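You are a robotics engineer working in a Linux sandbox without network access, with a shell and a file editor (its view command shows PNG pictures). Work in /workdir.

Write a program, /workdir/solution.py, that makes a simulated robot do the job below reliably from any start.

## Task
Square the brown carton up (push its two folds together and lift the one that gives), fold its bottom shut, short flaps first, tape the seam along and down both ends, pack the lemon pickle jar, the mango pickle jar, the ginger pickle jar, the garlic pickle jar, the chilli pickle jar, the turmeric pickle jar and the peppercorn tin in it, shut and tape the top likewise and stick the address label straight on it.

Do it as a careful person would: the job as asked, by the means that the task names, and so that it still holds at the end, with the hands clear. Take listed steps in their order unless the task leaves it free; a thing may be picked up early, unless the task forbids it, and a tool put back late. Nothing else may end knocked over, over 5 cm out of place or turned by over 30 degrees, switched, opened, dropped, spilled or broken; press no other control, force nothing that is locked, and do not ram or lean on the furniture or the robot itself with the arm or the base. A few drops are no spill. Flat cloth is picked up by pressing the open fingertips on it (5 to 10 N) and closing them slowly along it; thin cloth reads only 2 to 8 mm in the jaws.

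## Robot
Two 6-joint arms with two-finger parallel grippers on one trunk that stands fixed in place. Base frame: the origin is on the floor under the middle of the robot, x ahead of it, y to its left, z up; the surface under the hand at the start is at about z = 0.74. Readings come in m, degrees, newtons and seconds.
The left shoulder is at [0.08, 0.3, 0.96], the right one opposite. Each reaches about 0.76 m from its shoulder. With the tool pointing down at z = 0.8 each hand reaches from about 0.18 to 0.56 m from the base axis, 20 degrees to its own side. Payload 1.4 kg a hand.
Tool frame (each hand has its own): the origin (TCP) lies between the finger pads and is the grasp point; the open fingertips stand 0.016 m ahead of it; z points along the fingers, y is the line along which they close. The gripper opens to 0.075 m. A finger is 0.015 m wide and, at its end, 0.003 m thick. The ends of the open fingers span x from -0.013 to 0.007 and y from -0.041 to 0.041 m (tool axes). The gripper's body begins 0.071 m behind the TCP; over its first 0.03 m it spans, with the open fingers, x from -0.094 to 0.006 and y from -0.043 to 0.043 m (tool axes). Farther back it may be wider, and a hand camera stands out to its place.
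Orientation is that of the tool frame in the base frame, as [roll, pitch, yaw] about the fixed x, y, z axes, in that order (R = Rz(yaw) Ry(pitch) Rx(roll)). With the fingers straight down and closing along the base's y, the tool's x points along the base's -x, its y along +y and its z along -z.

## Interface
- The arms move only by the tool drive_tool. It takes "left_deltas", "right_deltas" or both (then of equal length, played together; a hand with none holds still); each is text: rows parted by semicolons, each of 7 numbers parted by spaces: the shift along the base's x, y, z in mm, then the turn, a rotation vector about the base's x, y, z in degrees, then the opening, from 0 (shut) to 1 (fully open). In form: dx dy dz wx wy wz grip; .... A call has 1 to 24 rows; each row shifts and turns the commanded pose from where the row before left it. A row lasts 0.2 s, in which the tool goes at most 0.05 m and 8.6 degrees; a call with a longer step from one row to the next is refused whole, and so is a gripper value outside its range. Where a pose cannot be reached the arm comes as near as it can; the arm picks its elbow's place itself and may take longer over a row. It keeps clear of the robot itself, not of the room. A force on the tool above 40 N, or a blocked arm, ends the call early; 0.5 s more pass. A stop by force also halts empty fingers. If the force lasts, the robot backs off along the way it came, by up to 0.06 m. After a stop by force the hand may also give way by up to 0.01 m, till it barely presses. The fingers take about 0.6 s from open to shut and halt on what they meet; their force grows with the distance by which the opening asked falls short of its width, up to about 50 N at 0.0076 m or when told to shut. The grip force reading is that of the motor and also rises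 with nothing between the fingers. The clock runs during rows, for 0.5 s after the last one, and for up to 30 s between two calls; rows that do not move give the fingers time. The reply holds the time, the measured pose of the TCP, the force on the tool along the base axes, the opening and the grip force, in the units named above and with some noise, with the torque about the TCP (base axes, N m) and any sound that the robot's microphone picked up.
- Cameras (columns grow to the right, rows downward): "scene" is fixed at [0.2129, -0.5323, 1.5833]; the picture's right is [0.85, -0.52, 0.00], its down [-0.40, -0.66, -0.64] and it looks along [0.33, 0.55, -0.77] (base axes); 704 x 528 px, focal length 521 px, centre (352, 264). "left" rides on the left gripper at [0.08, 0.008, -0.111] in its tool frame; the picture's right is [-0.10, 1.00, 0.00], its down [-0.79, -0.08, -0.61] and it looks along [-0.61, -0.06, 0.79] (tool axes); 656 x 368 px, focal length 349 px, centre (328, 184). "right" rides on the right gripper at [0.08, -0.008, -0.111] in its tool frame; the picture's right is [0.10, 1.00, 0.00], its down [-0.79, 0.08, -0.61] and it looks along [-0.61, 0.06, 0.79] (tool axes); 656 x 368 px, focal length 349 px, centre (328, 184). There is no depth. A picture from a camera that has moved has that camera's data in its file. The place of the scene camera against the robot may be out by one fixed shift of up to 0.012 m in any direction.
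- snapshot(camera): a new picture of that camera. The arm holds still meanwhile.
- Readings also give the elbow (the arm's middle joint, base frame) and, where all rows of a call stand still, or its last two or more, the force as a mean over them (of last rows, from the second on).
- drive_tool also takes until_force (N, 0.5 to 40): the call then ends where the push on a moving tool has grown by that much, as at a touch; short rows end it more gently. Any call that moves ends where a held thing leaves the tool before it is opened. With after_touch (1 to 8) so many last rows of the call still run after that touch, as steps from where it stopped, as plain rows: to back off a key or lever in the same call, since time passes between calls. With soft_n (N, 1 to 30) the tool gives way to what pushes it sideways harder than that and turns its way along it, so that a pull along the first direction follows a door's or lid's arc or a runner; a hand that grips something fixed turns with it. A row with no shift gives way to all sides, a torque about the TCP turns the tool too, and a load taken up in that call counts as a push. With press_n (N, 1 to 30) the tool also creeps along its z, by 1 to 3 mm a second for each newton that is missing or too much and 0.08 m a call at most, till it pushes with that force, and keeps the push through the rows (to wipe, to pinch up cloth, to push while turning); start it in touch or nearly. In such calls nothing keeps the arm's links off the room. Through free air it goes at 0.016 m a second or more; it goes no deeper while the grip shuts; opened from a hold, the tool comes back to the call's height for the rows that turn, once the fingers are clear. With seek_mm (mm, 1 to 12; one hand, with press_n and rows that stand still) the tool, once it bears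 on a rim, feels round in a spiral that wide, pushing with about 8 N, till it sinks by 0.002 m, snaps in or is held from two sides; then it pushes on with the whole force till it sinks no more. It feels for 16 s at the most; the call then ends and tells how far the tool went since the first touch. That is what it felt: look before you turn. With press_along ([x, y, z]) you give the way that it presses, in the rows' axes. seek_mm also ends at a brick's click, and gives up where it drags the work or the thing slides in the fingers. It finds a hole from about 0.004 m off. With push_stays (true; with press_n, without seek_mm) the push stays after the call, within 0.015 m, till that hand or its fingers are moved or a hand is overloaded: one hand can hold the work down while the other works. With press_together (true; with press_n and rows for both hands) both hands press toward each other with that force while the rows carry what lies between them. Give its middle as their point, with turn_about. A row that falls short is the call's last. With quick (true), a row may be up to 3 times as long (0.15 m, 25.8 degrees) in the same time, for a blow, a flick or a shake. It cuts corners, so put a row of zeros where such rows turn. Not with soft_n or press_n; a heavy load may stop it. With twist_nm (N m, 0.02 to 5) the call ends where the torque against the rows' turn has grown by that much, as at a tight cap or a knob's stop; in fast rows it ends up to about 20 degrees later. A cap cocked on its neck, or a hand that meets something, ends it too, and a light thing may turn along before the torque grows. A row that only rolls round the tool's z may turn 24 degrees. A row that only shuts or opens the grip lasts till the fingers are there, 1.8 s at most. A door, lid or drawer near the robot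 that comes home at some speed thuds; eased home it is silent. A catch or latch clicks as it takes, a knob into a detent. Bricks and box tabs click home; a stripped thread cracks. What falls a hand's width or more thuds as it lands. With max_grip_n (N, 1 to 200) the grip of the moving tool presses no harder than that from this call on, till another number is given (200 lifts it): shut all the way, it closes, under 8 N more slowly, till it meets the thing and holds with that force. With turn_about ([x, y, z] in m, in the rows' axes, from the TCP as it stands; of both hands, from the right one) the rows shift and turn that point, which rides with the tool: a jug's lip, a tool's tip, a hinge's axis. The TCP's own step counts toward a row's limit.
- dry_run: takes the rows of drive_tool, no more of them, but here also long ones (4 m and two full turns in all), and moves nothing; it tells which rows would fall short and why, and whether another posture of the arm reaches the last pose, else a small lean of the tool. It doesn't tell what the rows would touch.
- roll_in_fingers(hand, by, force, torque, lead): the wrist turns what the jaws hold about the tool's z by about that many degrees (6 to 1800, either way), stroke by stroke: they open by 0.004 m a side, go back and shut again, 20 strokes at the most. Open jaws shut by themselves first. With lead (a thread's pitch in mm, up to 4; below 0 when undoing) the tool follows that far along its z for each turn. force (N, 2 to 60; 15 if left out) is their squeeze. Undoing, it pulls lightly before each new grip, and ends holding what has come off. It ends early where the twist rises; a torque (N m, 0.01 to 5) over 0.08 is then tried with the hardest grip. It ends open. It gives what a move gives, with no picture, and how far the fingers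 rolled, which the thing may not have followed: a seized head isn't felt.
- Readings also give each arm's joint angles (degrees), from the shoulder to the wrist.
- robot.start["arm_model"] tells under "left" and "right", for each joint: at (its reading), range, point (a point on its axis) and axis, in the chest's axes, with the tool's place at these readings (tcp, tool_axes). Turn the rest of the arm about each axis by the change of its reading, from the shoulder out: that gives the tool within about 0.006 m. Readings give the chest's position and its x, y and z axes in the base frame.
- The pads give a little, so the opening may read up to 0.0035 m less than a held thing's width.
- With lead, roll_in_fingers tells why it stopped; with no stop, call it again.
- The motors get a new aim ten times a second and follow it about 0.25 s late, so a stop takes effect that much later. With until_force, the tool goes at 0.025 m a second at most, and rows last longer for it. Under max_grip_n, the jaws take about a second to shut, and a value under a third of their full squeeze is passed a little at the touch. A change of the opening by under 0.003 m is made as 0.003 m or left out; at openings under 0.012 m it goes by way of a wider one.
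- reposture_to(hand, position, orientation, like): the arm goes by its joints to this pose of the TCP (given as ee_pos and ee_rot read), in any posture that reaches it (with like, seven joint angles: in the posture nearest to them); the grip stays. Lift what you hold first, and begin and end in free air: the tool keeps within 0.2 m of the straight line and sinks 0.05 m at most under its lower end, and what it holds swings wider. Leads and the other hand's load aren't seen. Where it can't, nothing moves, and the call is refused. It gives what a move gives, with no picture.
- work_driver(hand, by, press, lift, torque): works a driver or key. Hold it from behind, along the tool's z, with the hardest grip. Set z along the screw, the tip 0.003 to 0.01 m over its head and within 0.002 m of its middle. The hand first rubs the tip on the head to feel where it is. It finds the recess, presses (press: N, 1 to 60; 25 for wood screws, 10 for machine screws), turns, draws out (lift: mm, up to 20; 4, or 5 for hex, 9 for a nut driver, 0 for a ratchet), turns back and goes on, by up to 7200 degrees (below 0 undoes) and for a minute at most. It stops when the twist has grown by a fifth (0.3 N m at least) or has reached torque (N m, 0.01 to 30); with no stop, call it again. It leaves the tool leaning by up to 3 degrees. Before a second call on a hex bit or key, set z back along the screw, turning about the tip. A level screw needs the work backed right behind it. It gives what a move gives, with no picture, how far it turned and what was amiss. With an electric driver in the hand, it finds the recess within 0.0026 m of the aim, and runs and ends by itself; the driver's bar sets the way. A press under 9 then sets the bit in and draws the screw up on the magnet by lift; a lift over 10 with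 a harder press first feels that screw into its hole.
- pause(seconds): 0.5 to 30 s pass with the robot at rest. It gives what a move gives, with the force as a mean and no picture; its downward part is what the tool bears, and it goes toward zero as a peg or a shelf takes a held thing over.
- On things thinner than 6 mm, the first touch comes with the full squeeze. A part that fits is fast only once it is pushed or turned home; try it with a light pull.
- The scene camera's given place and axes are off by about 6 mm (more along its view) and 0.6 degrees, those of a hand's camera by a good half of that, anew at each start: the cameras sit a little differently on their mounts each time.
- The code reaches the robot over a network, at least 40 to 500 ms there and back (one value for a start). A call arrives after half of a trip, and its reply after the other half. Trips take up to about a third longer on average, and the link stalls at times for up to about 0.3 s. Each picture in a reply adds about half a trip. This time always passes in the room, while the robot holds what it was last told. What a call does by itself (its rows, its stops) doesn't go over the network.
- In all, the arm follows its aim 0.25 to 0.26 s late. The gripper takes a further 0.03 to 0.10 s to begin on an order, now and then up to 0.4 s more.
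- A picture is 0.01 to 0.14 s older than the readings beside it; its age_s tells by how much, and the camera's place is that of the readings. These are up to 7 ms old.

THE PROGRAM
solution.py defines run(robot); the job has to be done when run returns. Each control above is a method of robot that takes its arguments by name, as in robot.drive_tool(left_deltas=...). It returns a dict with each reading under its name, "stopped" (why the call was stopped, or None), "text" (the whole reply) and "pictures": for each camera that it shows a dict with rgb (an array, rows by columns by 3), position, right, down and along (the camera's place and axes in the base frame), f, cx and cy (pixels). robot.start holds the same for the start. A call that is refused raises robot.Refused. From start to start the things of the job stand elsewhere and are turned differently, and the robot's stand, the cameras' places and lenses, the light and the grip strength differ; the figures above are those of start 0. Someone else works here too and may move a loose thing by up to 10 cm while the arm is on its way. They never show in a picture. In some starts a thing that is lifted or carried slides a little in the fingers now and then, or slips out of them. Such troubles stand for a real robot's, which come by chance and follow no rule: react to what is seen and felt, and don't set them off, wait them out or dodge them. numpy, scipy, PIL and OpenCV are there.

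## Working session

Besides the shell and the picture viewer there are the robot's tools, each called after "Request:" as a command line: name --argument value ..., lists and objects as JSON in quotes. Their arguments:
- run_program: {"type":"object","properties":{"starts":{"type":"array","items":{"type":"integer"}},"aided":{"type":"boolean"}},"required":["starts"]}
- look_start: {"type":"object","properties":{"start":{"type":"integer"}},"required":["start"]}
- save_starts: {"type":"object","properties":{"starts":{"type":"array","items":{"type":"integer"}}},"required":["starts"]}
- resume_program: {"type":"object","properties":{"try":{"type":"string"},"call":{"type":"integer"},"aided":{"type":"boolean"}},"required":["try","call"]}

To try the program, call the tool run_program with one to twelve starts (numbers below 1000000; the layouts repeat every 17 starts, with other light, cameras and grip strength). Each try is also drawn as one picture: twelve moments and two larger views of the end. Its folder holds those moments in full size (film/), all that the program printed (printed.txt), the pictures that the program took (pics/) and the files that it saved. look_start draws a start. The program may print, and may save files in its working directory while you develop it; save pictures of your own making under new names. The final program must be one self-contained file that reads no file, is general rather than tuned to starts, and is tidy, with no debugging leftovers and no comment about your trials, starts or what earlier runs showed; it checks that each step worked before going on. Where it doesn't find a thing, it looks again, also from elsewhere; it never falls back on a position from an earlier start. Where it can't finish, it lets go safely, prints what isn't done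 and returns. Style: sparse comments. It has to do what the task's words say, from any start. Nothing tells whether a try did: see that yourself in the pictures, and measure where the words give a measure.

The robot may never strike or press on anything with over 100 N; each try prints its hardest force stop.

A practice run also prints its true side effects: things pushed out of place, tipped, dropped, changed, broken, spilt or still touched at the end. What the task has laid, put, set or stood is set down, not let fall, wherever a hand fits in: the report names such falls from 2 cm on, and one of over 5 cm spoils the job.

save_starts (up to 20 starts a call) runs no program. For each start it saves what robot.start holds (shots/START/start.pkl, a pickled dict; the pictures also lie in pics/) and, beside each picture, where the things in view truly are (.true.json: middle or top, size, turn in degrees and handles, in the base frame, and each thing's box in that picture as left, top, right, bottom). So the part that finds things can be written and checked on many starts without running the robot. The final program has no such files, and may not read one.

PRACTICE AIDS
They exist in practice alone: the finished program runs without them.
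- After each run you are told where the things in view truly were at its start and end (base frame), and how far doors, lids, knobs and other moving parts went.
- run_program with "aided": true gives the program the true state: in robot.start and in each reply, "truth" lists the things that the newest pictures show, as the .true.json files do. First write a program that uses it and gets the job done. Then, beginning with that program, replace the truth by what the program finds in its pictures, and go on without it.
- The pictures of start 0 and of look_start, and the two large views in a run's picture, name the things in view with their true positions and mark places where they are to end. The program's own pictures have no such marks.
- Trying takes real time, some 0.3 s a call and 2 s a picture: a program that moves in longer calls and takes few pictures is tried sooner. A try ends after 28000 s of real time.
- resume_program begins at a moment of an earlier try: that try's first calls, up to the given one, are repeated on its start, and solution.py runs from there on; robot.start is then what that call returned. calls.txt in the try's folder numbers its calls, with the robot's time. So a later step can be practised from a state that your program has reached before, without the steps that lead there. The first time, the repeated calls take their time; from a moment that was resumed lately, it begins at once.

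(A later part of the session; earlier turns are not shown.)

```bash
cd /workdir/dev; cat sight.py box.py gun.py jars.py
```

```text
from motion import *
from shape import *
from scipy import ndimage


def sample(image, uv):
    uv = np.asarray(uv, np.float32)
    if not uv.size:
        return np.zeros(uv.shape[:-1] + image.shape[2:], image.dtype)
    flat = uv.reshape(-1, uv.shape[-2], 2)
    return cv2.remap(image, flat[..., 0], flat[..., 1], cv2.INTER_LINEAR).reshape(uv.shape[:-1] + image.shape[2:])


def plane(x0, x1, y0, y1, z, step):
    xs, ys = np.meshgrid(np.arange(x0, x1, step), np.arange(y0, y1, step), indexing='ij')
    return np.stack([xs, ys, np.full(xs.shape, z)], -1)


def ramp(value, low, high):
    return np.clip((value - low) / (high - low), 0, 1)


class View:
    """A picture, the place it was taken from, and which of its pixels the arms leave free."""

    def __init__(self, name, shot, q=None):
        self.name, self.q, self.f, self.centre = name, q, shot['f'], vec(shot['cx'], shot['cy']) - 0.5
        axes = Rotation.from_matrix(np.column_stack([shot['right'], shot['down'], shot['along']])).as_matrix()
        self.pose = self.given = Pose(shot['position'], axes)
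        self.log = np.log(cv2.GaussianBlur(shot['rgb'].astype(np.float32), (0, 0), 0.8) + 12)
        self.usable = np.ones(self.log.shape[:2], np.float32)
        if q is not None:
            self.mount = camera_mount(name)
            self.foot = self.given @ (fk(name, q, AS_READ) @ self.mount).inv()

    def correct(self, arm, lens):
        """Puts the camera where it truly was, given the errors of its arm and of its own seat."""
        pose = self.given if self.q is None else self.foot @ fk(self.name, self.q, arm) @ self.mount
        self.pose = pose @ Pose(lens[:3], rexp(lens[3:]))

    def project(self, points, pose=None):
        pose = pose or self.pose
        c = (np.asarray(points, float) - pose.p) @ pose.r
        return self.centre + self.f * c[..., :2] / np.maximum(c[..., 2:], 1e-3)

    def on_plane(self, uv, z):
        ray = self.pose.r @ np.r_[(uv - self.centre) / self.f, 1]
        return self.pose.p + ray * (z - self.pose.p[2]) / ray[2]

    def hide_fingers(self, opening):
        mask = np.zeros(self.usable.shape, np.uint8)
        profile = ((0.001, 0.008, 0.002), (0.015, 0.014, 0.004), (0.03, 0.023, 0.009), (0.045, 0.035, 0.017), (0.06, 0.052, 0.023), (0.08, 0.08, 0.026))
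        for side in (-1, 1):
            rings = [[(x, side * (opening / 2 + y), 0.018 - back) for x in (0.007, -reach) for y in (0, rib)] for back, reach, rib in profile]
            for a, b in zip(rings, rings[1:]):
                cv2.fillConvexPoly(mask, cv2.convexHull(self.project(a + b, self.mount).astype(np.int32)), 1)
        mask[int(0.84 * len(mask)):] = 1
        self.usable[cv2.dilate(mask, np.ones((9, 9), np.uint8)) > 0] = 0

    def hide(self, balls):
        for ball in balls:
            way = (ball[:3] - self.pose.p) @ self.pose.r
            if way[2] > 0.5 * np.linalg.norm(way) > ball[3]:
                size = self.f * (ball[3] + 0.006) * np.linalg.norm(way) / way[2] ** 2
                cv2.circle(self.usable, tuple(int(v) for v in self.project(ball[:3])), int(size), 0, -1)

    def table_colour(self):
        uv = self.project(plane(0.28, 0.7, -0.5, 0.45, TABLE, 0.01))
        seen = sample(self.log, uv)[sample(self.usable, uv) > 0.99]
        grey = seen[(np.ptp(seen, axis=1) < 0.25) & (seen.mean(1) > 4.2)]
        return np.median(grey, 0) if len(grey) > 40 else None

    def balance(self, cast):
        self.log = self.log - (cast - cast.mean()).astype(np.float32)
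        self.red, self.yellow = self.log[..., 0] - self.log[..., 1], self.log[..., 1] - self.log[..., 2]
        self.tan = ramp(np.minimum(self.red, self.yellow), 0.07, 0.19)
        self.crimson = ramp(self.red - self.yellow, 0.1, 0.5)
        self.dark = ramp(float(cast.mean()) - self.log.max(2), 0.45, 0.85)


def discs(view, z, radius, area, least=0.5):
    """Level discs of one even colour: for each the share of its rim that is seen, its middle, radius and colour."""
    grid = plane(*area, z, radius / 14)
    uv = view.project(grid)
    flat, usable = sample(view.log, uv), (sample(view.usable, uv) > 0.99).astype(np.float32)
    gx, gy = (cv2.Sobel(flat, cv2.CV_32F, *d) / 8 for d in ((0, 1), (1, 0)))
    xx, xy, yy = (gx * gx).sum(2), (gx * gy).sum(2), (gy * gy).sum(2)
    ring, seen = np.zeros_like(usable), np.zeros_like(usable)
    for c, s, _ in (heading(a).tolist() for a in range(0, 180, 15)):
        across = np.maximum(xx * c * c + 2 * xy * c * s + yy * s * s, 0)
        edge = np.minimum(np.sqrt(across) - 0.5 * np.sqrt(np.maximum(xx + yy - across, 0)), 0.06) / 0.06
        edge = cv2.dilate(edge * usable, np.ones((3, 3)))
        for reach in (-14, 14):
            back = np.float32([[1, 0, reach * s], [0, 1, reach * c]])
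            ring += cv2.warpAffine(edge, back, usable.shape[::-1])
            seen += cv2.warpAffine(usable, back, usable.shape[::-1])
    core = cv2.getStructuringElement(cv2.MORPH_ELLIPSE, (21, 21)).astype(np.float32)
    rough = cv2.filter2D(np.minimum(np.sqrt(xx + yy), 0.1) * usable, -1, core) / (cv2.filter2D(usable, -1, core) + 1)
    score = cv2.GaussianBlur((ring / np.maximum(seen, 19) - 14 * rough) * usable, (0, 0), 1)
    found = [rim_of(view, point, radius) for point in grid[(score == ndimage.maximum_filter(score, 21)) & (score > 0.33)]]
    return sorted((disc for disc in found if disc[0] > least and 0.78 < disc[2] / radius < 1.2), key=lambda disc: -disc[0])


def rim_of(view, middle, radius):
    around = np.array([heading(a) for a in range(0, 360, 6)])
    radii = np.arange(0.6, 1.4, 0.02) * radius
    for _ in range(2):
        uv = view.project(middle + around[:, None] * radii[:, None])
        strip, usable = sample(view.log, uv), sample(view.usable, uv) > 0.99
        step = np.linalg.norm(ndimage.gaussian_filter1d(strip, 1.5, axis=1, order=1), axis=2) * usable
        peak = (step == ndimage.maximum_filter1d(step, 5, axis=1)) & (step > np.maximum(0.009, 0.2 * step.max(1, keepdims=True)))
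        peak[:, [0, -1]] = False
        good = peak.any(1) & usable[np.arange(len(around)), peak.argmax(1) + 1]
        if good.sum() < 20:
            return 0.0, middle, radius, None
        points, fit = (around * radii[peak.argmax(1), None])[good, :2], vec(0, 0, radius)
        for scale in np.r_[0.15, 0.1, 0.06, 0.04, [0.025] * 6] * radius:
            d = np.linalg.norm(points - fit[:2], axis=1)
            weight = 1 / (1 + ((d - fit[2]) / scale) ** 2)
            rows = np.vstack([np.column_stack([(points - fit[:2]) / d[:, None], np.ones(len(d))]) * weight[:, None], 0.3 * np.eye(3)])
            fit += np.linalg.lstsq(rows, np.r_[(d - fit[2]) * weight, 0, 0, 0.3 * (radius - fit[2])], rcond=None)[0]
        middle = middle + vec(*fit[:2], 0)
    pixel = np.linalg.norm(middle - view.pose.p) / view.f
    share = np.sum(np.abs(d - fit[2]) < max(0.035 * radius, 0.8 * pixel)) / len(around)
    return share, middle, fit[2], np.median(strip[good, :6].reshape(-1, 3), 0)


def silhouette(view, solids, shrink=1):
    """The pixels that convex pieces, each given by its corners, would cover."""
    mask = np.zeros((len(view.usable) // shrink, view.usable.shape[1] // shrink), np.uint8)
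    for corners in solids:
        if ((corners - view.pose.p) @ view.pose.r[:, 2]).min() > 0.01:
            uv = np.clip((view.project(corners) + 0.5) / shrink - 0.5, -3000, 3000)
            cv2.fillConvexPoly(mask, cv2.convexHull(np.round(uv * 16).astype(np.int32)), 1, cv2.LINE_8, 4)
    return mask


def outline_match(view, quads, reach):
    """Pairs the outline of flat pieces with the carton's edge in the picture; returns a function giving the misses in pixels."""
    mask, corners = silhouette(view, quads), view.project(quads)
    pieces, weights, normals = [], [], []
    for k, i in np.ndindex(len(quads), 4):
        along = corners[k, i - 1] - corners[k, i]
        normal = vec(along[1], -along[0]) / (np.linalg.norm(along) + 1e-9)
        for t in np.linspace(0, 1, 2 + int(np.linalg.norm(quads[k, i - 1] - quads[k, i]) / 0.015))[1:-1]:
            pieces.append(k)
            weights.append(np.eye(4)[i] * t + np.eye(4)[i - 1] * (1 - t))
            normals.append(normal * np.sign(normal @ (corners[k, i] - corners[k].mean(0))))
    pieces, weights, normals = np.array(pieces), np.array(weights), np.array(normals)
    uv = view.project(np.einsum('ni,nij->nj', weights, quads[pieces]))
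    offsets = np.arange(-reach - 5, reach + 5.1, 0.5)
    at = uv[:, None] + normals[:, None] * offsets[:, None]
    fall = -7.5 * ndimage.gaussian_filter1d(sample(view.tan, at), 3, axis=1, order=1)
    fall *= (ndimage.minimum_filter1d(sample(view.usable, at), 9, axis=1) > 0.99) & (np.abs(offsets) <= reach)
    best = np.arange(len(uv)), (fall * np.exp(-0.5 * (offsets / reach) ** 2)).argmax(1)
    keep = (fall[best] > 0.45) & (sample(mask, uv + 2 * normals) == 0)
    pieces, weights, normals, uv = pieces[keep], weights[keep], normals[keep], at[best][keep]
    return lambda moved: ((view.project(np.einsum('ni,nij->nj', weights, moved[pieces])) - uv) * normals).sum(1)


def cover(views, shade, model, starts, steps, spread, shrink=2, holes=0):
    """Moves a model till its pieces cover the most pixels of a shade and the fewest others; its last pieces may be holes.

    Returns its merit, its values, and the share of its pixels that agree."""
    images = []
    for view in views:
        size = (view.usable.shape[1] // shrink, len(view.usable) // shrink)
        images.append([cv2.resize(a, size, interpolation=cv2.INTER_AREA) for a in ((getattr(view, shade) - 0.5) * view.usable, view.usable)])

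    def masks(v):
        solids = model(v)
        for view in views:
            mask = silhouette(view, solids, shrink).astype(np.float32)
            yield mask - 2 * silhouette(view, solids[-holes:], shrink) if holes else mask

    def merit(v, start):
        return sum(np.vdot(image, mask) for (image, _), mask in zip(images, masks(v))) * shrink ** 2 - 8 * np.sum(((v - start) / spread) ** 2)

    v = start = max(np.array(starts, float), key=lambda v: merit(v, v))
    best = merit(v, v)
    for scale in (1, 0.5, 0.25, 0.1, 0.04):
        for _ in range(12):
            before = v
            for step in np.diag(steps) * scale:
                for trial in (v + step, v - step):
                    value = merit(trial, start)
                    if value > best:
                        v, best = trial, value
                        break
            if v is before:
                break
            value = merit(2 * v - before, start)
            if value > best:
                v, best = 2 * v - before, value
    seen = sum(np.vdot(usable, np.abs(mask)) for (_, usable), mask in zip(images, masks(v))) * shrink ** 2
    return best, v, 0.5 + merit(v, v) / max(seen, 1000)
from kin import *
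from kin import _turn
from shape import *
HALF_L, HALF_W, WALL, FLAP = 0.11, 0.08, 0.096, 0.08
ENDS, SIDES = (X, -X), (Y, -Y)
LYING, BOTTOM_UP, ON_END, UPRIGHT = 'lying', 'bottom up', 'on end', 'upright'
# Where the carton stands (x, y, heading of its seam) for both hands to reach its bottom, its inside and its top.
BOTTOM_WORK, TURNING, PACKING, TOP_WORK = (0.455, -0.045, 127), (0.46, -0.06, 146), (0.375, 0.05, 143), (0.457, -0.06, 141)
LABEL_Z = TABLE + 0.075


def hand_axes(toward, lean, spin=0.0):
    return down(toward, lean) @ rot(Z, spin)


def level(x, y, z, yaw):
    return Pose((x, y, z), _turn(2, yaw))


def flap_frame(box, out, angle):
    """A flap's frame: origin mid-hinge, x along the hinge, y toward its free edge, z out of its outer face."""
    a = math.radians(angle)
    hinge = out * (HALF_L - 0.002) - 0.004 * Z if out[0] else out * (HALF_W - 0.002)
    up, normal = Z * math.cos(a) - out * math.sin(a), out * math.cos(a) + Z * math.sin(a)
    return box @ Pose(hinge, np.column_stack([(-out[1], out[0], 0), up, normal]))


def standing_quads(angles, depth):
    quads = []
    for out, angle in zip(ENDS + SIDES, angles):
        a = math.radians(angle)
        hinge = out * HALF_L - 0.004 * Z if out[0] else out * HALF_W
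        half = (HALF_W if out[0] else HALF_L) * vec(-out[1], out[0], 0)
        edge = hinge + (FLAP + 0.001) * (Z * math.cos(a) - out * math.sin(a))
        low = hinge * vec(1, 1, 0) - depth * Z
        quads += [(low - half, low + half, hinge + half, hinge - half), (hinge - 0.97 * half, hinge + 0.97 * half, edge + 0.97 * half, edge - 0.97 * half)]
    return np.array(quads + [(*quads[0][:2], *quads[2][:2])])


def lying_quads(angle):
    a = math.radians(angle)
    rise = 2 * HALF_W * vec(-math.cos(a), 0, math.sin(a)) + 0.003 * Z
    ring = [vec(HALF_L, 0, 0.003), vec(-HALF_L, 0, 0.003), vec(-HALF_L, 0, 0.003) + rise, vec(HALF_L, 0, 0.003) + rise]
    wide = [(WALL / 2 + FLAP + extra) * Y for extra in (0.001, -0.003) * 2]
    return np.array([(p - w, p + w, q + w, q - w) for p, q, w in zip(ring, ring[1:] + ring[:1], wide)])


class Carton:
    """How and where the carton stands, with the angles of its upper flaps or, while it lies, of its short walls.

    Its frame lies in the middle of the upper rim, or of the wall that it lies on, with x along the long walls."""

    def __init__(self, stance, place, angles=(0, 0, 0, 0)):
        self.stance, self.place, self.angles = stance, np.array(place, float), np.array(angles, float)
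        depth = WALL + (FLAP + 0.001 if stance == BOTTOM_UP else 0.002)
        self.frame = level(place[0], place[1], TABLE + {LYING: 0, ON_END: HALF_L}.get(stance, depth), place[2])
        if stance == ON_END:
            self.frame = self.frame @ Pose(r=rot(Y, 90))
        self.quads = self.frame @ (lying_quads(*angles) if stance == LYING else standing_quads(angles, depth))

    def moved(self, place):
        return Carton(self.stance, place, self.angles)

    def folded(self, *angles):
        return Carton(self.stance, self.place, angles)

    def near(self, place, within, turned):
        return np.linalg.norm(self.place[:2] - place[:2]) < within and abs(self.place[2] - place[2]) < turned

    def blocks(self):
        sides = [(q.mean(0), q[1] - q[0], q[3] - q[0]) for q in self.quads]
        return [(Pose(middle, tool_axes(np.cross(a, b), a)), vec(np.linalg.norm(a), np.linalg.norm(b), 0.005) / 2) for middle, a, b in sides]


def corners(xs, ys, zs):
    return np.array(list(itertools.product(xs, ys, zs)))


def feeder_solids(v):
    """The dark feeder and the label on it, whose middle and heading are given."""
    label = level(v[0], v[1], LABEL_Z, v[2])
    return [label @ corners((-0.027, 0.082), (-0.058, 0.058), (TABLE - LABEL_Z, -0.001)), label @ corners((-0.057, 0.057), (-0.038, 0.038), [0])]


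def label_block(label):
    return label @ Pose((0.012, 0, -0.037)), vec(0.07, 0.058, 0.038)
from box import *

# The tape gun's frame lies in the middle of its handle, x toward the roller, z along the reel's axle.
ROLLER, REEL, REEL_R = vec(0.237, -0.046, 0), vec(0.128, 0.025, 0.027), 0.0375
REEL_RIM = np.array([REEL + REEL_R * heading(a) for a in range(0, 360, 20)])
GUN_BALLS = np.array([(x, 0, 0, 0.022) for x in (-0.05, -0.015, 0.015, 0.05)] + [(*(REEL + 0.028 * heading(a))[:2], 0, 0.032) for a in range(0, 360, 60)]
                     + [(0.2, -0.015, 0, 0.03), (0.234, -0.033, 0.014, 0.016), (0.234, -0.033, -0.014, 0.016)])


def handle_grip(along, slant, camera, deep):
    return Pose((along, 0, -deep), tool_axes(rot(Y, -slant) @ -Z, camera))


# The tool in the gun's frame: to turn the gun on the table, to take it for taping, and as it then sits.
TURN_GRIP, TAPE_GRIP, HOLD = handle_grip(0.015, 0, -X, 0.008), handle_grip(0.05, 20, X, 0.008), handle_grip(0.05, 20, X, 0.003)


def gun_by_reel(x, y, yaw):
    return level(x, y, TABLE + 0.029, yaw) @ Pose(-REEL * vec(1, 1, 0))


def gun_solids(gun):
    """The red parts of the gun."""
    return [gun @ corners((-0.06, 0.065), (-0.011, 0.011), (-0.017, 0.017)), gun @ REEL_RIM]


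def gun_block(gun):
    return gun @ Pose((0.095, 0.01, 0)), vec(0.16, 0.07, 0.03)


def gun_at(point, travel, tilt):
    """The upright gun with its roller at a point, tilted forward along its travel."""
    r = rot(Z, travel) @ rot(Y, -tilt) @ np.column_stack([-Z, -X, Y])
    return Pose(point - r @ ROLLER, r)


def gun_command(gun, force=(0, 0, 0)):
    """The right tool's command that carries the gun at this pose, its roller pushing with the force."""
    q = ik(R, gun @ HOLD)[0]
    torque = jacobian(R, q, gun @ vec(0.115, 0.015, 0))[:3].T @ vec(0, 0, 4.0) + jacobian(R, q, gun @ ROLLER)[:3].T @ np.asarray(force, float)
    return fk(R, q + np.degrees(torque / STIFFNESS))
from box import *

# Places in the carton (along, across), the lean of the hand, and the side to which its camera points.
SLOTS = [(-0.077, 0, 35, X), (0.077, 0, 0, X), (-0.039, 0.047, 0, Y), (-0.039, -0.047, 0, -Y),
         (0.039, 0.047, 0, Y), (0.039, -0.047, 0, -Y), (0.002, 0, 0, X)]
FLOOR = TABLE + 0.009
LEANS = (0, 14, 26, 36, 46, 54)


def jar_block(top):
    return Pose(top * vec(1, 1, 0.5) + Z * TABLE / 2), vec(0.022, 0.022, (top[2] - TABLE) / 2)


def jar_gap(balls, tops):
    """The least distance of balls from standing jars, each given by the middle of its lid."""
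    if not len(tops):
        return 1.0
    d = balls[:, None, :3] - np.asarray(tops)
    return (np.hypot(np.maximum(np.hypot(d[..., 0], d[..., 1]) - 0.025, 0), np.maximum(d[..., 2], 0)) - balls[:, 3:]).min()


def jar_grip(hand, top, lean, deep, others, blocks):
    """The best way down to a standing jar at this lean: its merit (1 is roomy) and the poses to look from, pause at and grip in."""
    best = -1.0, None
    for yaw in range(-105, 106, 15) if lean == 0 else range(-45, 46, 15):
        toward = bearing(top - foot(hand)) + yaw
        pose = Pose(top - Z * (deep + 0.00022 * lean), down(toward, lean))
        path = [Pose(pose.p + (0.035 + 0.0005 * lean) * Z - (0.01 + 0.001 * lean) * pose.r[:, 2], down(toward, 0.7 * lean)),
                pose.shifted(0.035 * Z - 0.01 * pose.r[:, 2]), pose]
        merit = min(min(ik(hand, p)[1] for p in path[1:]) / 10, 1) - 0.0005 * abs(yaw)
        if merit > max(best[0], 0.2):
            balls = np.vstack([all_balls(hand, p, 0.072) for p in path[1:]])
            room = min(jar_gap(balls, others), clearance(balls[:, :3], balls[:, 3], blocks + [TOP, TRUNK]))
            best = max(best, (min(merit, room / 0.016), path), key=lambda way: way[0])
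    return best
```

```bash
cd /workdir/dev; cat eyes.py devtools.py
```

```text
from sight import *
from box import *
from gun import *
from jars import *

TIN = 'peppercorn tin'
GOODS = ['lemon pickle jar', 'mango pickle jar', 'ginger pickle jar', 'garlic pickle jar', 'chilli pickle jar', 'turmeric pickle jar', TIN]
TOPS = dict({name: TABLE + 0.07 for name in GOODS}, **{TIN: TABLE + 0.052, 'reel': TABLE + 0.056})
LID_R = 0.0226
# Hue, strength and purity of the coloured lids, as `lid_name` measures them.
LID_COLOURS = {GOODS[0]: (64, 0.2, 1.1), GOODS[1]: (133, -0.9, 0.7), GOODS[2]: (18, -1.1, 0.48), GOODS[4]: (1, 0.1, 1.15), GOODS[5]: (15.5, 0.25, 1.05)}
# Tool positions and `hand_axes` from which the two cameras see the whole table with the wrists turned many ways.
SURVEY = {L: [((0.35, 0.15, 1.05), (15, 30, -60)), ((0.45, 0.2, 0.95), (-90, 45, 180)), ((0.35, 0.15, 1.1), (-60, 45, -75)),
              ((0.3, 0.1, 1.05), (15, 45, 165)), ((0.4, 0.35, 1.0), (60, 15, 105))],
          R: [((0.4, 0.0, 0.95), (105, 30, 150)), ((0.3, -0.15, 1.05), (15, 30, 75)), ((0.4, -0.35, 0.95), (45, 45, 150)),
              ((0.5, -0.3, 1.05), (-30, 30, -60)), ((0.5, -0.35, 1.0), (-60, 30, -165))]}
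WATCH = {L: Pose((0.25, 0.3, 1.1), hand_axes(0, 45, 45)), R: Pose((0.4, -0.4, 1.1), hand_axes(30, 45, -45))}


def lid_name(radius, colour, grey):
    """Tells the goods apart by the lid's colour against the table's; a sheen leaves the hue of linear light as it is."""
    light = np.exp(2.2 * (colour - grey))
    chroma = light[:2] - light[1:]
    purity = np.linalg.norm(colour[:2] - colour[1:])
    if purity < 0.13:
        return GOODS[3] if (colour.mean() - grey + 0.05) / 0.2 + (radius - 0.0214) / 0.0015 > 0 else TIN
    features = vec(bearing(chroma), math.log(np.linalg.norm(chroma)), purity)
    miss = {name: np.linalg.norm((features - own) / (5, 0.6, 0.3)) for name, own in LID_COLOURS.items()}
    name = min(miss, key=miss.get)
    return name if miss[name] < 3.6 else None


def lids(view, area=(0.15, 0.8, -0.2, 0.58), rise=0.0):
    """The lids in a picture, as (name, pixel)."""
    grey = view.table_colour()
    grey = 5.0 if grey is None else grey.mean()
    found = [(lid_name(radius, colour, grey), view.project(middle)) for _, middle, radius, colour in discs(view, TOPS[GOODS[0]] + rise, LID_R, area)]
    return [lid for lid in found if lid[0]]


def reels(view, area=(0.3, 0.7, -0.62, -0.15)):
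    """The red middle of the tape gun's reel, where a picture shows it."""
    return [('reel', view.project(middle)) for _, middle, _, colour in discs(view, TOPS['reel'], REEL_R, area, 0.45)
            if colour[0] - colour[1] > 0.55 and colour[1] - colour[2] < 0.3]


def arm_error(hand, v):
    """An arm's error from that of its joints and of its tool's place in the middle of its reach."""
    q = ik(hand, Pose((0.35, 0.2 * SIDE[hand], 0.9), down()), AS_READ)[0]
    return np.r_[v[:6], v[6:9] + fk(hand, q, AS_READ).p - fk(hand, q, np.r_[v[:6], 0, 0, 0]).p]


def calibrate(views):
    """Finds the errors of both arms and all cameras, the lids and the flat carton so that all pictures agree."""
    sightings = [(view, name, uv) for view in views for name, uv in lids(view) + reels(view)]
    names = sorted({name for _, name, _ in sightings})
    places = []
    for name in names:
        points = np.array([view.on_plane(uv, TOPS[name]) for view, other, uv in sightings if other == name])
        places += list(points[np.minimum(np.linalg.norm(points[:, None] - points, axis=2), 0.06).sum(1).argmin(), :2])
    arm = np.r_[0.45, 0.5, 0.7, 2, 1.5, 2.7, [0.003] * 3, [0.0015] * 3, [0.005] * 3]
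    spread = np.r_[arm, arm, [0.012] * 3, [0.008] * 3, 0.3, 0.3, 100, [0.3] * len(places)]
    start = np.r_[np.zeros(36), 0.42, 0.02, 95, places]

    def apply(v):
        errors = {L: arm_error(L, v), R: arm_error(R, v[15:])}
        lenses = {L: v[9:15], R: v[24:30], 'scene': v[30:36]}
        for view in views:
            view.correct(errors.get(view.name), lenses[view.name])
        return errors, lenses, {name: vec(*v[39 + 2 * k:41 + 2 * k], TOPS[name]) for k, name in enumerate(names)}

    def flat(v):
        return Carton(LYING, v, [2]).quads

    def misfit(scaled, matches, soft):
        v = start + scaled * spread
        spots = apply(v)[2]
        quads = flat(v[36:39])
        misses = np.concatenate([view.project(spots[name]) - uv for view, name, uv in sightings] + [0.45 * match(quads) for match in matches])
        return np.r_[misses / (1 + (misses / soft) ** 2) ** 0.4, scaled]

    scaled = np.zeros(len(start))
    for reach, soft in ((0, 30), (0, 5), (12, 3), (5, 2)):
        v = start + scaled * spread
        apply(v)
        if reach == 12:
            v[36:39] = cover(views, 'tan', flat, [v[36:39]], (0.03, 0.03, 10), (1, 1, 300), 4)[1]
        matches = [outline_match(view, flat(v[36:39]), reach) for view in views] if reach else []
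        scaled = least_squares(misfit, (v - start) / spread, args=(matches, soft), method='lm', ftol=1e-3, max_nfev=600).x
    errors, lenses, spots = apply(start + scaled * spread)
    misses = [(name, np.linalg.norm(view.project(spots[name]) - uv)) for view, name, uv in sightings]
    return errors, lenses, {name: spots[name] for name, miss in misses if miss < 4}, (start + scaled * spread)[36:39]


class Eyes(Rig):
    """What stands where on the table, as the three cameras show it."""

    def __init__(self, robot):
        super().__init__(robot)
        self.jars, self.packed, self.guesses = {}, [], []
        self.carton = self.gun = self.label = None
        self.fixtures = [(Pose((0.5, 0, TABLE)), vec(0.4, 1, 0.1)), board(0.6), beyond(0.47 * Y, Y)]

    def furniture(self):
        blocks = self.fixtures + (self.carton.blocks if self.carton else [])
        return blocks + ([gun_block(self.gun)] if self.gun else []) + ([label_block(self.label)] if self.label else [])

    def obstacles(self):
        return self.furniture() + [jar_block(top) for top in self.jars.values()]

    def shoot(self, name):
        view = View(name, self.call('snapshot', camera=name)['pictures'][name], self.q.get(name))
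        if name in self.q:
            view.hide_fingers(self.width[name])
        return view

    def hide_arms(self, view):
        for hand in {L, R} - {view.name}:
            view.hide(self.body(hand, self.pose[hand]))
        return view

    def look(self, name):
        view = self.shoot(name)
        view.correct(ERROR.get(name), self.lenses[name])
        view.balance(self.casts[name])
        return self.hide_arms(view)

    def look_round(self, hand):
        """Views of a hand's half of the table from one place after another."""
        for point, axes in SURVEY[hand][::-1]:
            self.travel({OTHER[hand]: WATCH[OTHER[hand]], hand: Pose(vec(*point) + 0.03 * Z, hand_axes(*axes))})
            yield [self.look(hand), self.look('scene')]

    def survey(self):
        views = []
        for hand in (L, R):
            self.place(hand, self.pose[hand])
        for pair in zip(SURVEY[L][::-1], SURVEY[R]):
            self.travel({h: Pose(point, hand_axes(*axes)) for h, (point, axes) in zip((L, R), pair)}, grip={L: 0, R: 0}, rest=1)
            views += [self.hide_arms(self.shoot(h)) for h in (L, R)]
        views.append(self.hide_arms(self.shoot('scene')))
        self.casts = {}
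        for name in (L, R, 'scene'):
            colours = [view.table_colour() for view in views if view.name == name]
            self.casts[name] = np.median([c for c in colours if c is not None] or [np.full(3, 5.0)], 0)
        for view in views:
            view.balance(self.casts[view.name])
        errors, self.lenses, spots, place = calibrate(views)
        self.recalibrate(errors)
        self.jars = {name: spots[name] for name in GOODS if name in spots}
        self.carton = Carton(LYING, place, [2])
        if not self.fit_carton(views, [self.carton]):
            raise Trouble('the flat carton is not to be seen')
        self.find_gun(views)
        self.find_label(views)
        for name in GOODS:
            if name not in self.jars:
                self.find_jar(name)
        self.fence()

    def fence(self):
        """Bounds the board, the side wall and the things beyond the tape gun by what was seen before them."""
        tops = list(self.jars.values())
        front = max([0.62] + [x + 0.04 for x, y, _ in tops if y < 0.2])
        left = min([0.24] + [y - 0.07 for x, y, _ in tops if y >= 0.2 and x + 0.04 > front])
        self.fixtures = [board(front, left), beyond(max([0.49] + [y + 0.06 for _, y, _ in tops]) * Y, Y),
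                         (Pose((0.5, self.gun.p[1] - 0.45, TABLE)), vec(0.4, 0.3, 0.16))]

    def note_lids(self, view, lost=None):
        """Returns the goods that a view shows on the table, and takes note of any that has been moved."""
        seen, strays = {}, {}
        for name, uv in lids(view)[::-1]:
            same = [other for other, top in self.jars.items() if np.linalg.norm(view.on_plane(uv, top[2]) - top) < 0.018]
            if same:
                seen[same[0]] = view.on_plane(uv, TOPS[same[0]])
            elif name not in self.packed:
                strays[name] = view.on_plane(uv, TOPS[name])
        for name, top in strays.items():
            if name not in seen and (name == lost or np.linalg.norm(top - self.jars.get(name, top)) < 0.125):
                self.jars[name] = seen[name] = top
        return seen

    def find_jar(self, name):
        for views in self.look_round(L):
            if any(name in self.note_lids(view, name) for view in views):
                return
        raise Trouble('the %s is not to be seen' % name)

    def find_gun(self, views, guess=None):
        for views in itertools.chain([views], self.look_round(R)):
            starts = [(*view.on_plane(uv, TOPS['reel'])[:2], yaw) for view in views for _, uv in reels(view) for yaw in range(-180, 180, 15)]
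            starts += [(*(guess @ REEL)[:2], bearing(guess.r[:, 0]))] if guess else []
            if starts:
                _, v, share = cover(views, 'crimson', lambda v: gun_solids(gun_by_reel(*v)), starts, (0.008, 0.008, 4), (0.05, 0.05, 30), 1 + len(views) // 4)
                self.report('gun', v, share)
                if share > 0.75:
                    self.gun = gun_by_reel(*v)
                    return
        raise Trouble('the tape gun is not to be seen')

    def find_label(self, views):
        starts = list(itertools.product(np.arange(0.58, 0.88, 0.025), np.arange(-0.52, -0.16, 0.025), (-25, 0, 25)))
        for views in itertools.chain([views], self.look_round(R)):
            views = [view for view in views if view.name != L]
            v = cover(views, 'dark', feeder_solids, starts, (0.02, 0.02, 15), (1, 1, 300), 6, holes=1)[1]
            _, v, share = cover(views, 'dark', feeder_solids, [v], (0.005, 0.005, 4), (1, 1, 300), holes=1)
            self.report('label', v, share)
            if share > 0.72:
                self.label = level(v[0], v[1], LABEL_Z, v[2])
                return
        raise Trouble('the address label is not to be seen')

    def fit_carton(self, views, guesses):
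        """Takes over whichever guess at the carton can be brought to agree with the views best."""
        for view in views:
            view.hide([(*(top - Z * low), 0.028) for top in self.jars.values() for low in (0.012, 0.045)])
            view.hide(moved(self.gun, GUN_BALLS) if self.gun else [])
        fits = []
        for guess in guesses:
            def model(v):
                return Carton(guess.stance, v[:3], v[3:]).quads

            v, flaps = np.r_[guess.place, guess.angles], len(guess.angles)
            v = cover(views, 'tan', model, [v], [0.02, 0.02, 10] + [0] * flaps, [0.02, 0.02, 15] + [1] * flaps, 4)[1]
            fits.append((*cover(views, 'tan', model, [v], [0.006, 0.006, 3] + [24] * flaps, [0.02, 0.02, 15] + [12] * flaps), guess.stance))
        _, v, share, stance = max(fits, key=lambda fit: fit[0])
        self.report('carton', v, share, stance)
        if share > 0.85:
            self.carton = Carton(stance, v[:3], v[3:])
            self.guesses = [self.carton]
        return share > 0.85

    def watch(self, *guesses):
        """Steps back and sees how the carton stands now; the guesses say what the last move may have made of it."""
        self.guesses += guesses
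        self.travel(WATCH, grip={L: 0, R: 0}, rest=1)
        views = [self.look(name) for name in (L, R, 'scene')]
        if self.fit_carton(views, self.guesses):
            return views
        for more in self.look_round(R):
            if self.fit_carton(views + more, [guess.moved(guess.place + 0.06 * heading(a)) for guess in self.guesses for a in (0, 90, 180, 270)]):
                return views
        raise Trouble('the carton does not stand as it should')

    def report(self, *what):
        pass
import pickle, os, time, sys, traceback
import numpy as np
from job import *
import kin
np.set_printoptions(precision=3, suppress=True, linewidth=200)

class Spy:
    def __init__(self, robot, n=0):
        self._r = robot; self.n = n; self.start = robot.start; self.Refused = robot.Refused; self.truth = {}; self.when = {}
        self.log = open('log.pkl', 'ab'); self.clock = robot.start.get('clock', 0); self.pic = 0
        self._t(robot.start)
    def _t(self, r):
        self.seen = {t['name']: t for t in r.get('truth', [])}
        self.truth.update(self.seen); self.when.update({n: self.n for n in self.seen}); self.clock = r.get('clock', self.clock)
    def __getattr__(self, name):
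        def f(**a):
            r = getattr(self._r, name)(**a)
            self.n += 1
            self._t(r)
            rr = {k: v for k, v in r.items() if k != 'pictures'}
            pickle.dump((self.n, name, a, rr), self.log); self.log.flush()
            extra = {k: v for k, v in r.items() if 'reach' in k or k == 'heard' and v.replace('rip', '').strip(', ')}
            if extra: note('  [%d] %s' % (self.n, str(extra)[:200]))
            return r
        return f
    def fresh(self, back=3): return {n: t for n, t in self.truth.items() if self.when[n] > self.n - back}

def note(*a):
    with open('notes.txt', 'a') as f: print(*a, file=f)

_PIV = {'front bottom': (0, -0.078, -0.048), 'back bottom': (0, 0.078, -0.048), 'left bottom': (0.108, 0, -0.044), 'right bottom': (-0.108, 0, -0.044),
        'front top': (0, -0.078, 0.048), 'back top': (0, 0.078, 0.048), 'left top': (0.108, 0, 0.044), 'right top': (-0.108, 0, 0.044)}

def true_box(seen):
    ab = [(p, seen['brown carton %s flap' % k]['pivot']) for k, p in _PIV.items() if 'brown carton %s flap' % k in seen]
    if len(ab) < 3: return None
    a, b = map(np.array, zip(*ab))
    r = Rotation.align_vectors(b - b.mean(0), a - a.mean(0))[0].as_matrix()
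    return Pose(b.mean(0) - r @ a.mean(0), r)

def true_carton(seen, stance):
    """place and angles in the program's terms"""
    if stance == LYING:
        w = [t['now'] if 'back' not in n else 180 - t['now'] for n, t in seen.items() if 'wall' in n and 'now' in t][:1]; c = seen.get('brown carton')
        return np.r_[c['centre'][:2], c['yaw'] + 180, w] if c and w else None
    f = true_box(seen)
    if f is None: return None
    end = 'bottom' if stance == BOTTOM_UP else 'top'; rim = f @ vec(0, 0, -0.048 if end == 'bottom' else 0.048)
    u = f.r[:, 2] if stance == ON_END else f.r[:, 0] * np.sign(f.r[:, 0] @ heading(130))
    fr = Carton(stance, (*rim[:2], bearing(u))).frame; ang = []
    for out in ENDS + SIDES:
        c = [t['now'] for n, t in seen.items() if end + ' flap' in n and np.linalg.norm(fr @ (out * vec(.108, .078, 0)) - t['pivot']) < 0.04]
        ang.append(c[0] if c else np.nan)
    return np.r_[rim[:2], bearing(u), ang]

def mm(v): return np.round(np.asarray(v) * 1000).astype(int).tolist()

class Dev(Job):
    looks = True
    def shoot(self, name):
        view = super().shoot(name); view.n = self.robot.n; return view
    def state(self):
        return {k: v for k, v in self.__dict__.items() if k not in ('robot', 'undo')}
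    def keep(self, tag):
        pickle.dump((self.robot.n, self.state(), dict(kin.ERROR)), open('state_%s.pkl' % tag, 'wb'))
    def fit_carton(self, views, guesses):
        pickle.dump(([v.n for v in views], [v.pose for v in views], [np.packbits(v.usable > .5) for v in views], [(g.stance, g.place, g.angles) for g in guesses], self.casts, self.jars, self.gun, self.robot.fresh(len(views) + 6 * (len(views) > 6))), open('fits.pkl', 'ab'))
        self.nviews = len(views); return super().fit_carton(views, guesses)
    def report(self, what, *a):
        s = self.robot; T = s.fresh(); out = ''
        if what == 'carton':
            v, share, stance = a; t = true_carton(s.fresh(self.nviews + 6 * (self.nviews > 6)), stance)
            out = '%s %s %s share %.2f' % (stance, mm(v[:2]), np.round(v[2:]), share) + ('' if t is None else ' ERR %s %.1f true %s' % (mm(v[:2] - t[:2]), v[2] - t[2], np.round(t[3:])))
        elif what == 'gun':
            g = gun_by_reel(*a[0]); t = s.truth.get('red tape gun'); out = '%s %.0f share %.2f' % (mm(g.p[:2]), a[0][2], a[1]) + (' ERR %s %.1f' % (mm((g.p - t['handles'][0])[:2]), a[0][2] - t['yaw']) if t else '')
        elif what == 'label':
            t = s.truth.get('address label'); out = '%s %.0f share %.2f' % (mm(a[0][:2]), a[0][2], a[1]) + (' ERR %s %.1f' % (mm(a[0][:2] - t['centre'][:2]), a[0][2] - t['yaw'] - 90) if t else '')
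        elif what == 'lid':
            name, seen, top, lean = a; t = s.truth.get(name); out = '%s lean %d' % (name[:6], lean) + (' was %s now %s' % (mm((top - t['centre'])[:2]), None if seen is None else mm((seen - t['centre'])[:2])) if t else ' seen %s' % (seen is not None))
        elif what == 'roll': out = '%s %s' % (mm(a[:2]), mm(a[2]))
        else:
            out = ' '.join(str(np.round(x, 4) if isinstance(x, (float, np.ndarray)) else x) for x in a)
            if self.looks and what in ('arc', 'pressed', 'hold', 'gun up', 'view', 'label up', 'label down'):
                for c in {'gun up': (L, R), 'view': (L, 'scene'), 'label up': (R, 'scene'), 'label down': (R, 'scene')}.get(what, ('scene',)): self.shoot(c)
                T = s.fresh(); t = true_carton(T, self.carton.stance)
                if t is not None: out += ' moved %s %s' % (mm(t[:2] - self.carton.place[:2]), np.round(t[3:]))
                t = T.get('address label')
                if t and 'label' in what: out += ' label %s yaw %.0f tilt %s' % (mm(self.carton.frame.inv() @ vec(*t['centre'])), wrap(t['yaw'] - 90 - self.carton.place[2], 180), t['tilt'])
        note('#%d %s %s' % (s.n, what, out))

def play(robot, last=99, first=0, source=None):
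    if source:
        n, d, err = pickle.load(open('/workdir/runs/%s/state_%d.pkl' % (source, first), 'rb'))
        g = Dev.__new__(Dev); g.__dict__.update(d); g.robot = Spy(robot, n); kin.ERROR.update(err)
    else: g = Dev(Spy(robot))
    for k, (what, step) in list(enumerate(STEPS))[first:last + 1]:
        g.keep(k); note('== %d %s: call %d t %.0f' % (k, what, g.robot.n, g.robot.clock))
        def logged(job):
            try: step(job)
            except Exception as e:
                note('!! #%d %s %s' % (g.robot.n, str(e)[:200], [f.lineno for f in traceback.extract_tb(e.__traceback__) if 'job.py' in f.filename])); raise
        if not g.attempt(logged): print('GAVE UP at', what); return g
    g.keep(k + 1); note('== end: call %d t %.0f' % (g.robot.n, g.robot.clock)); print('done to', what)
    return g
```

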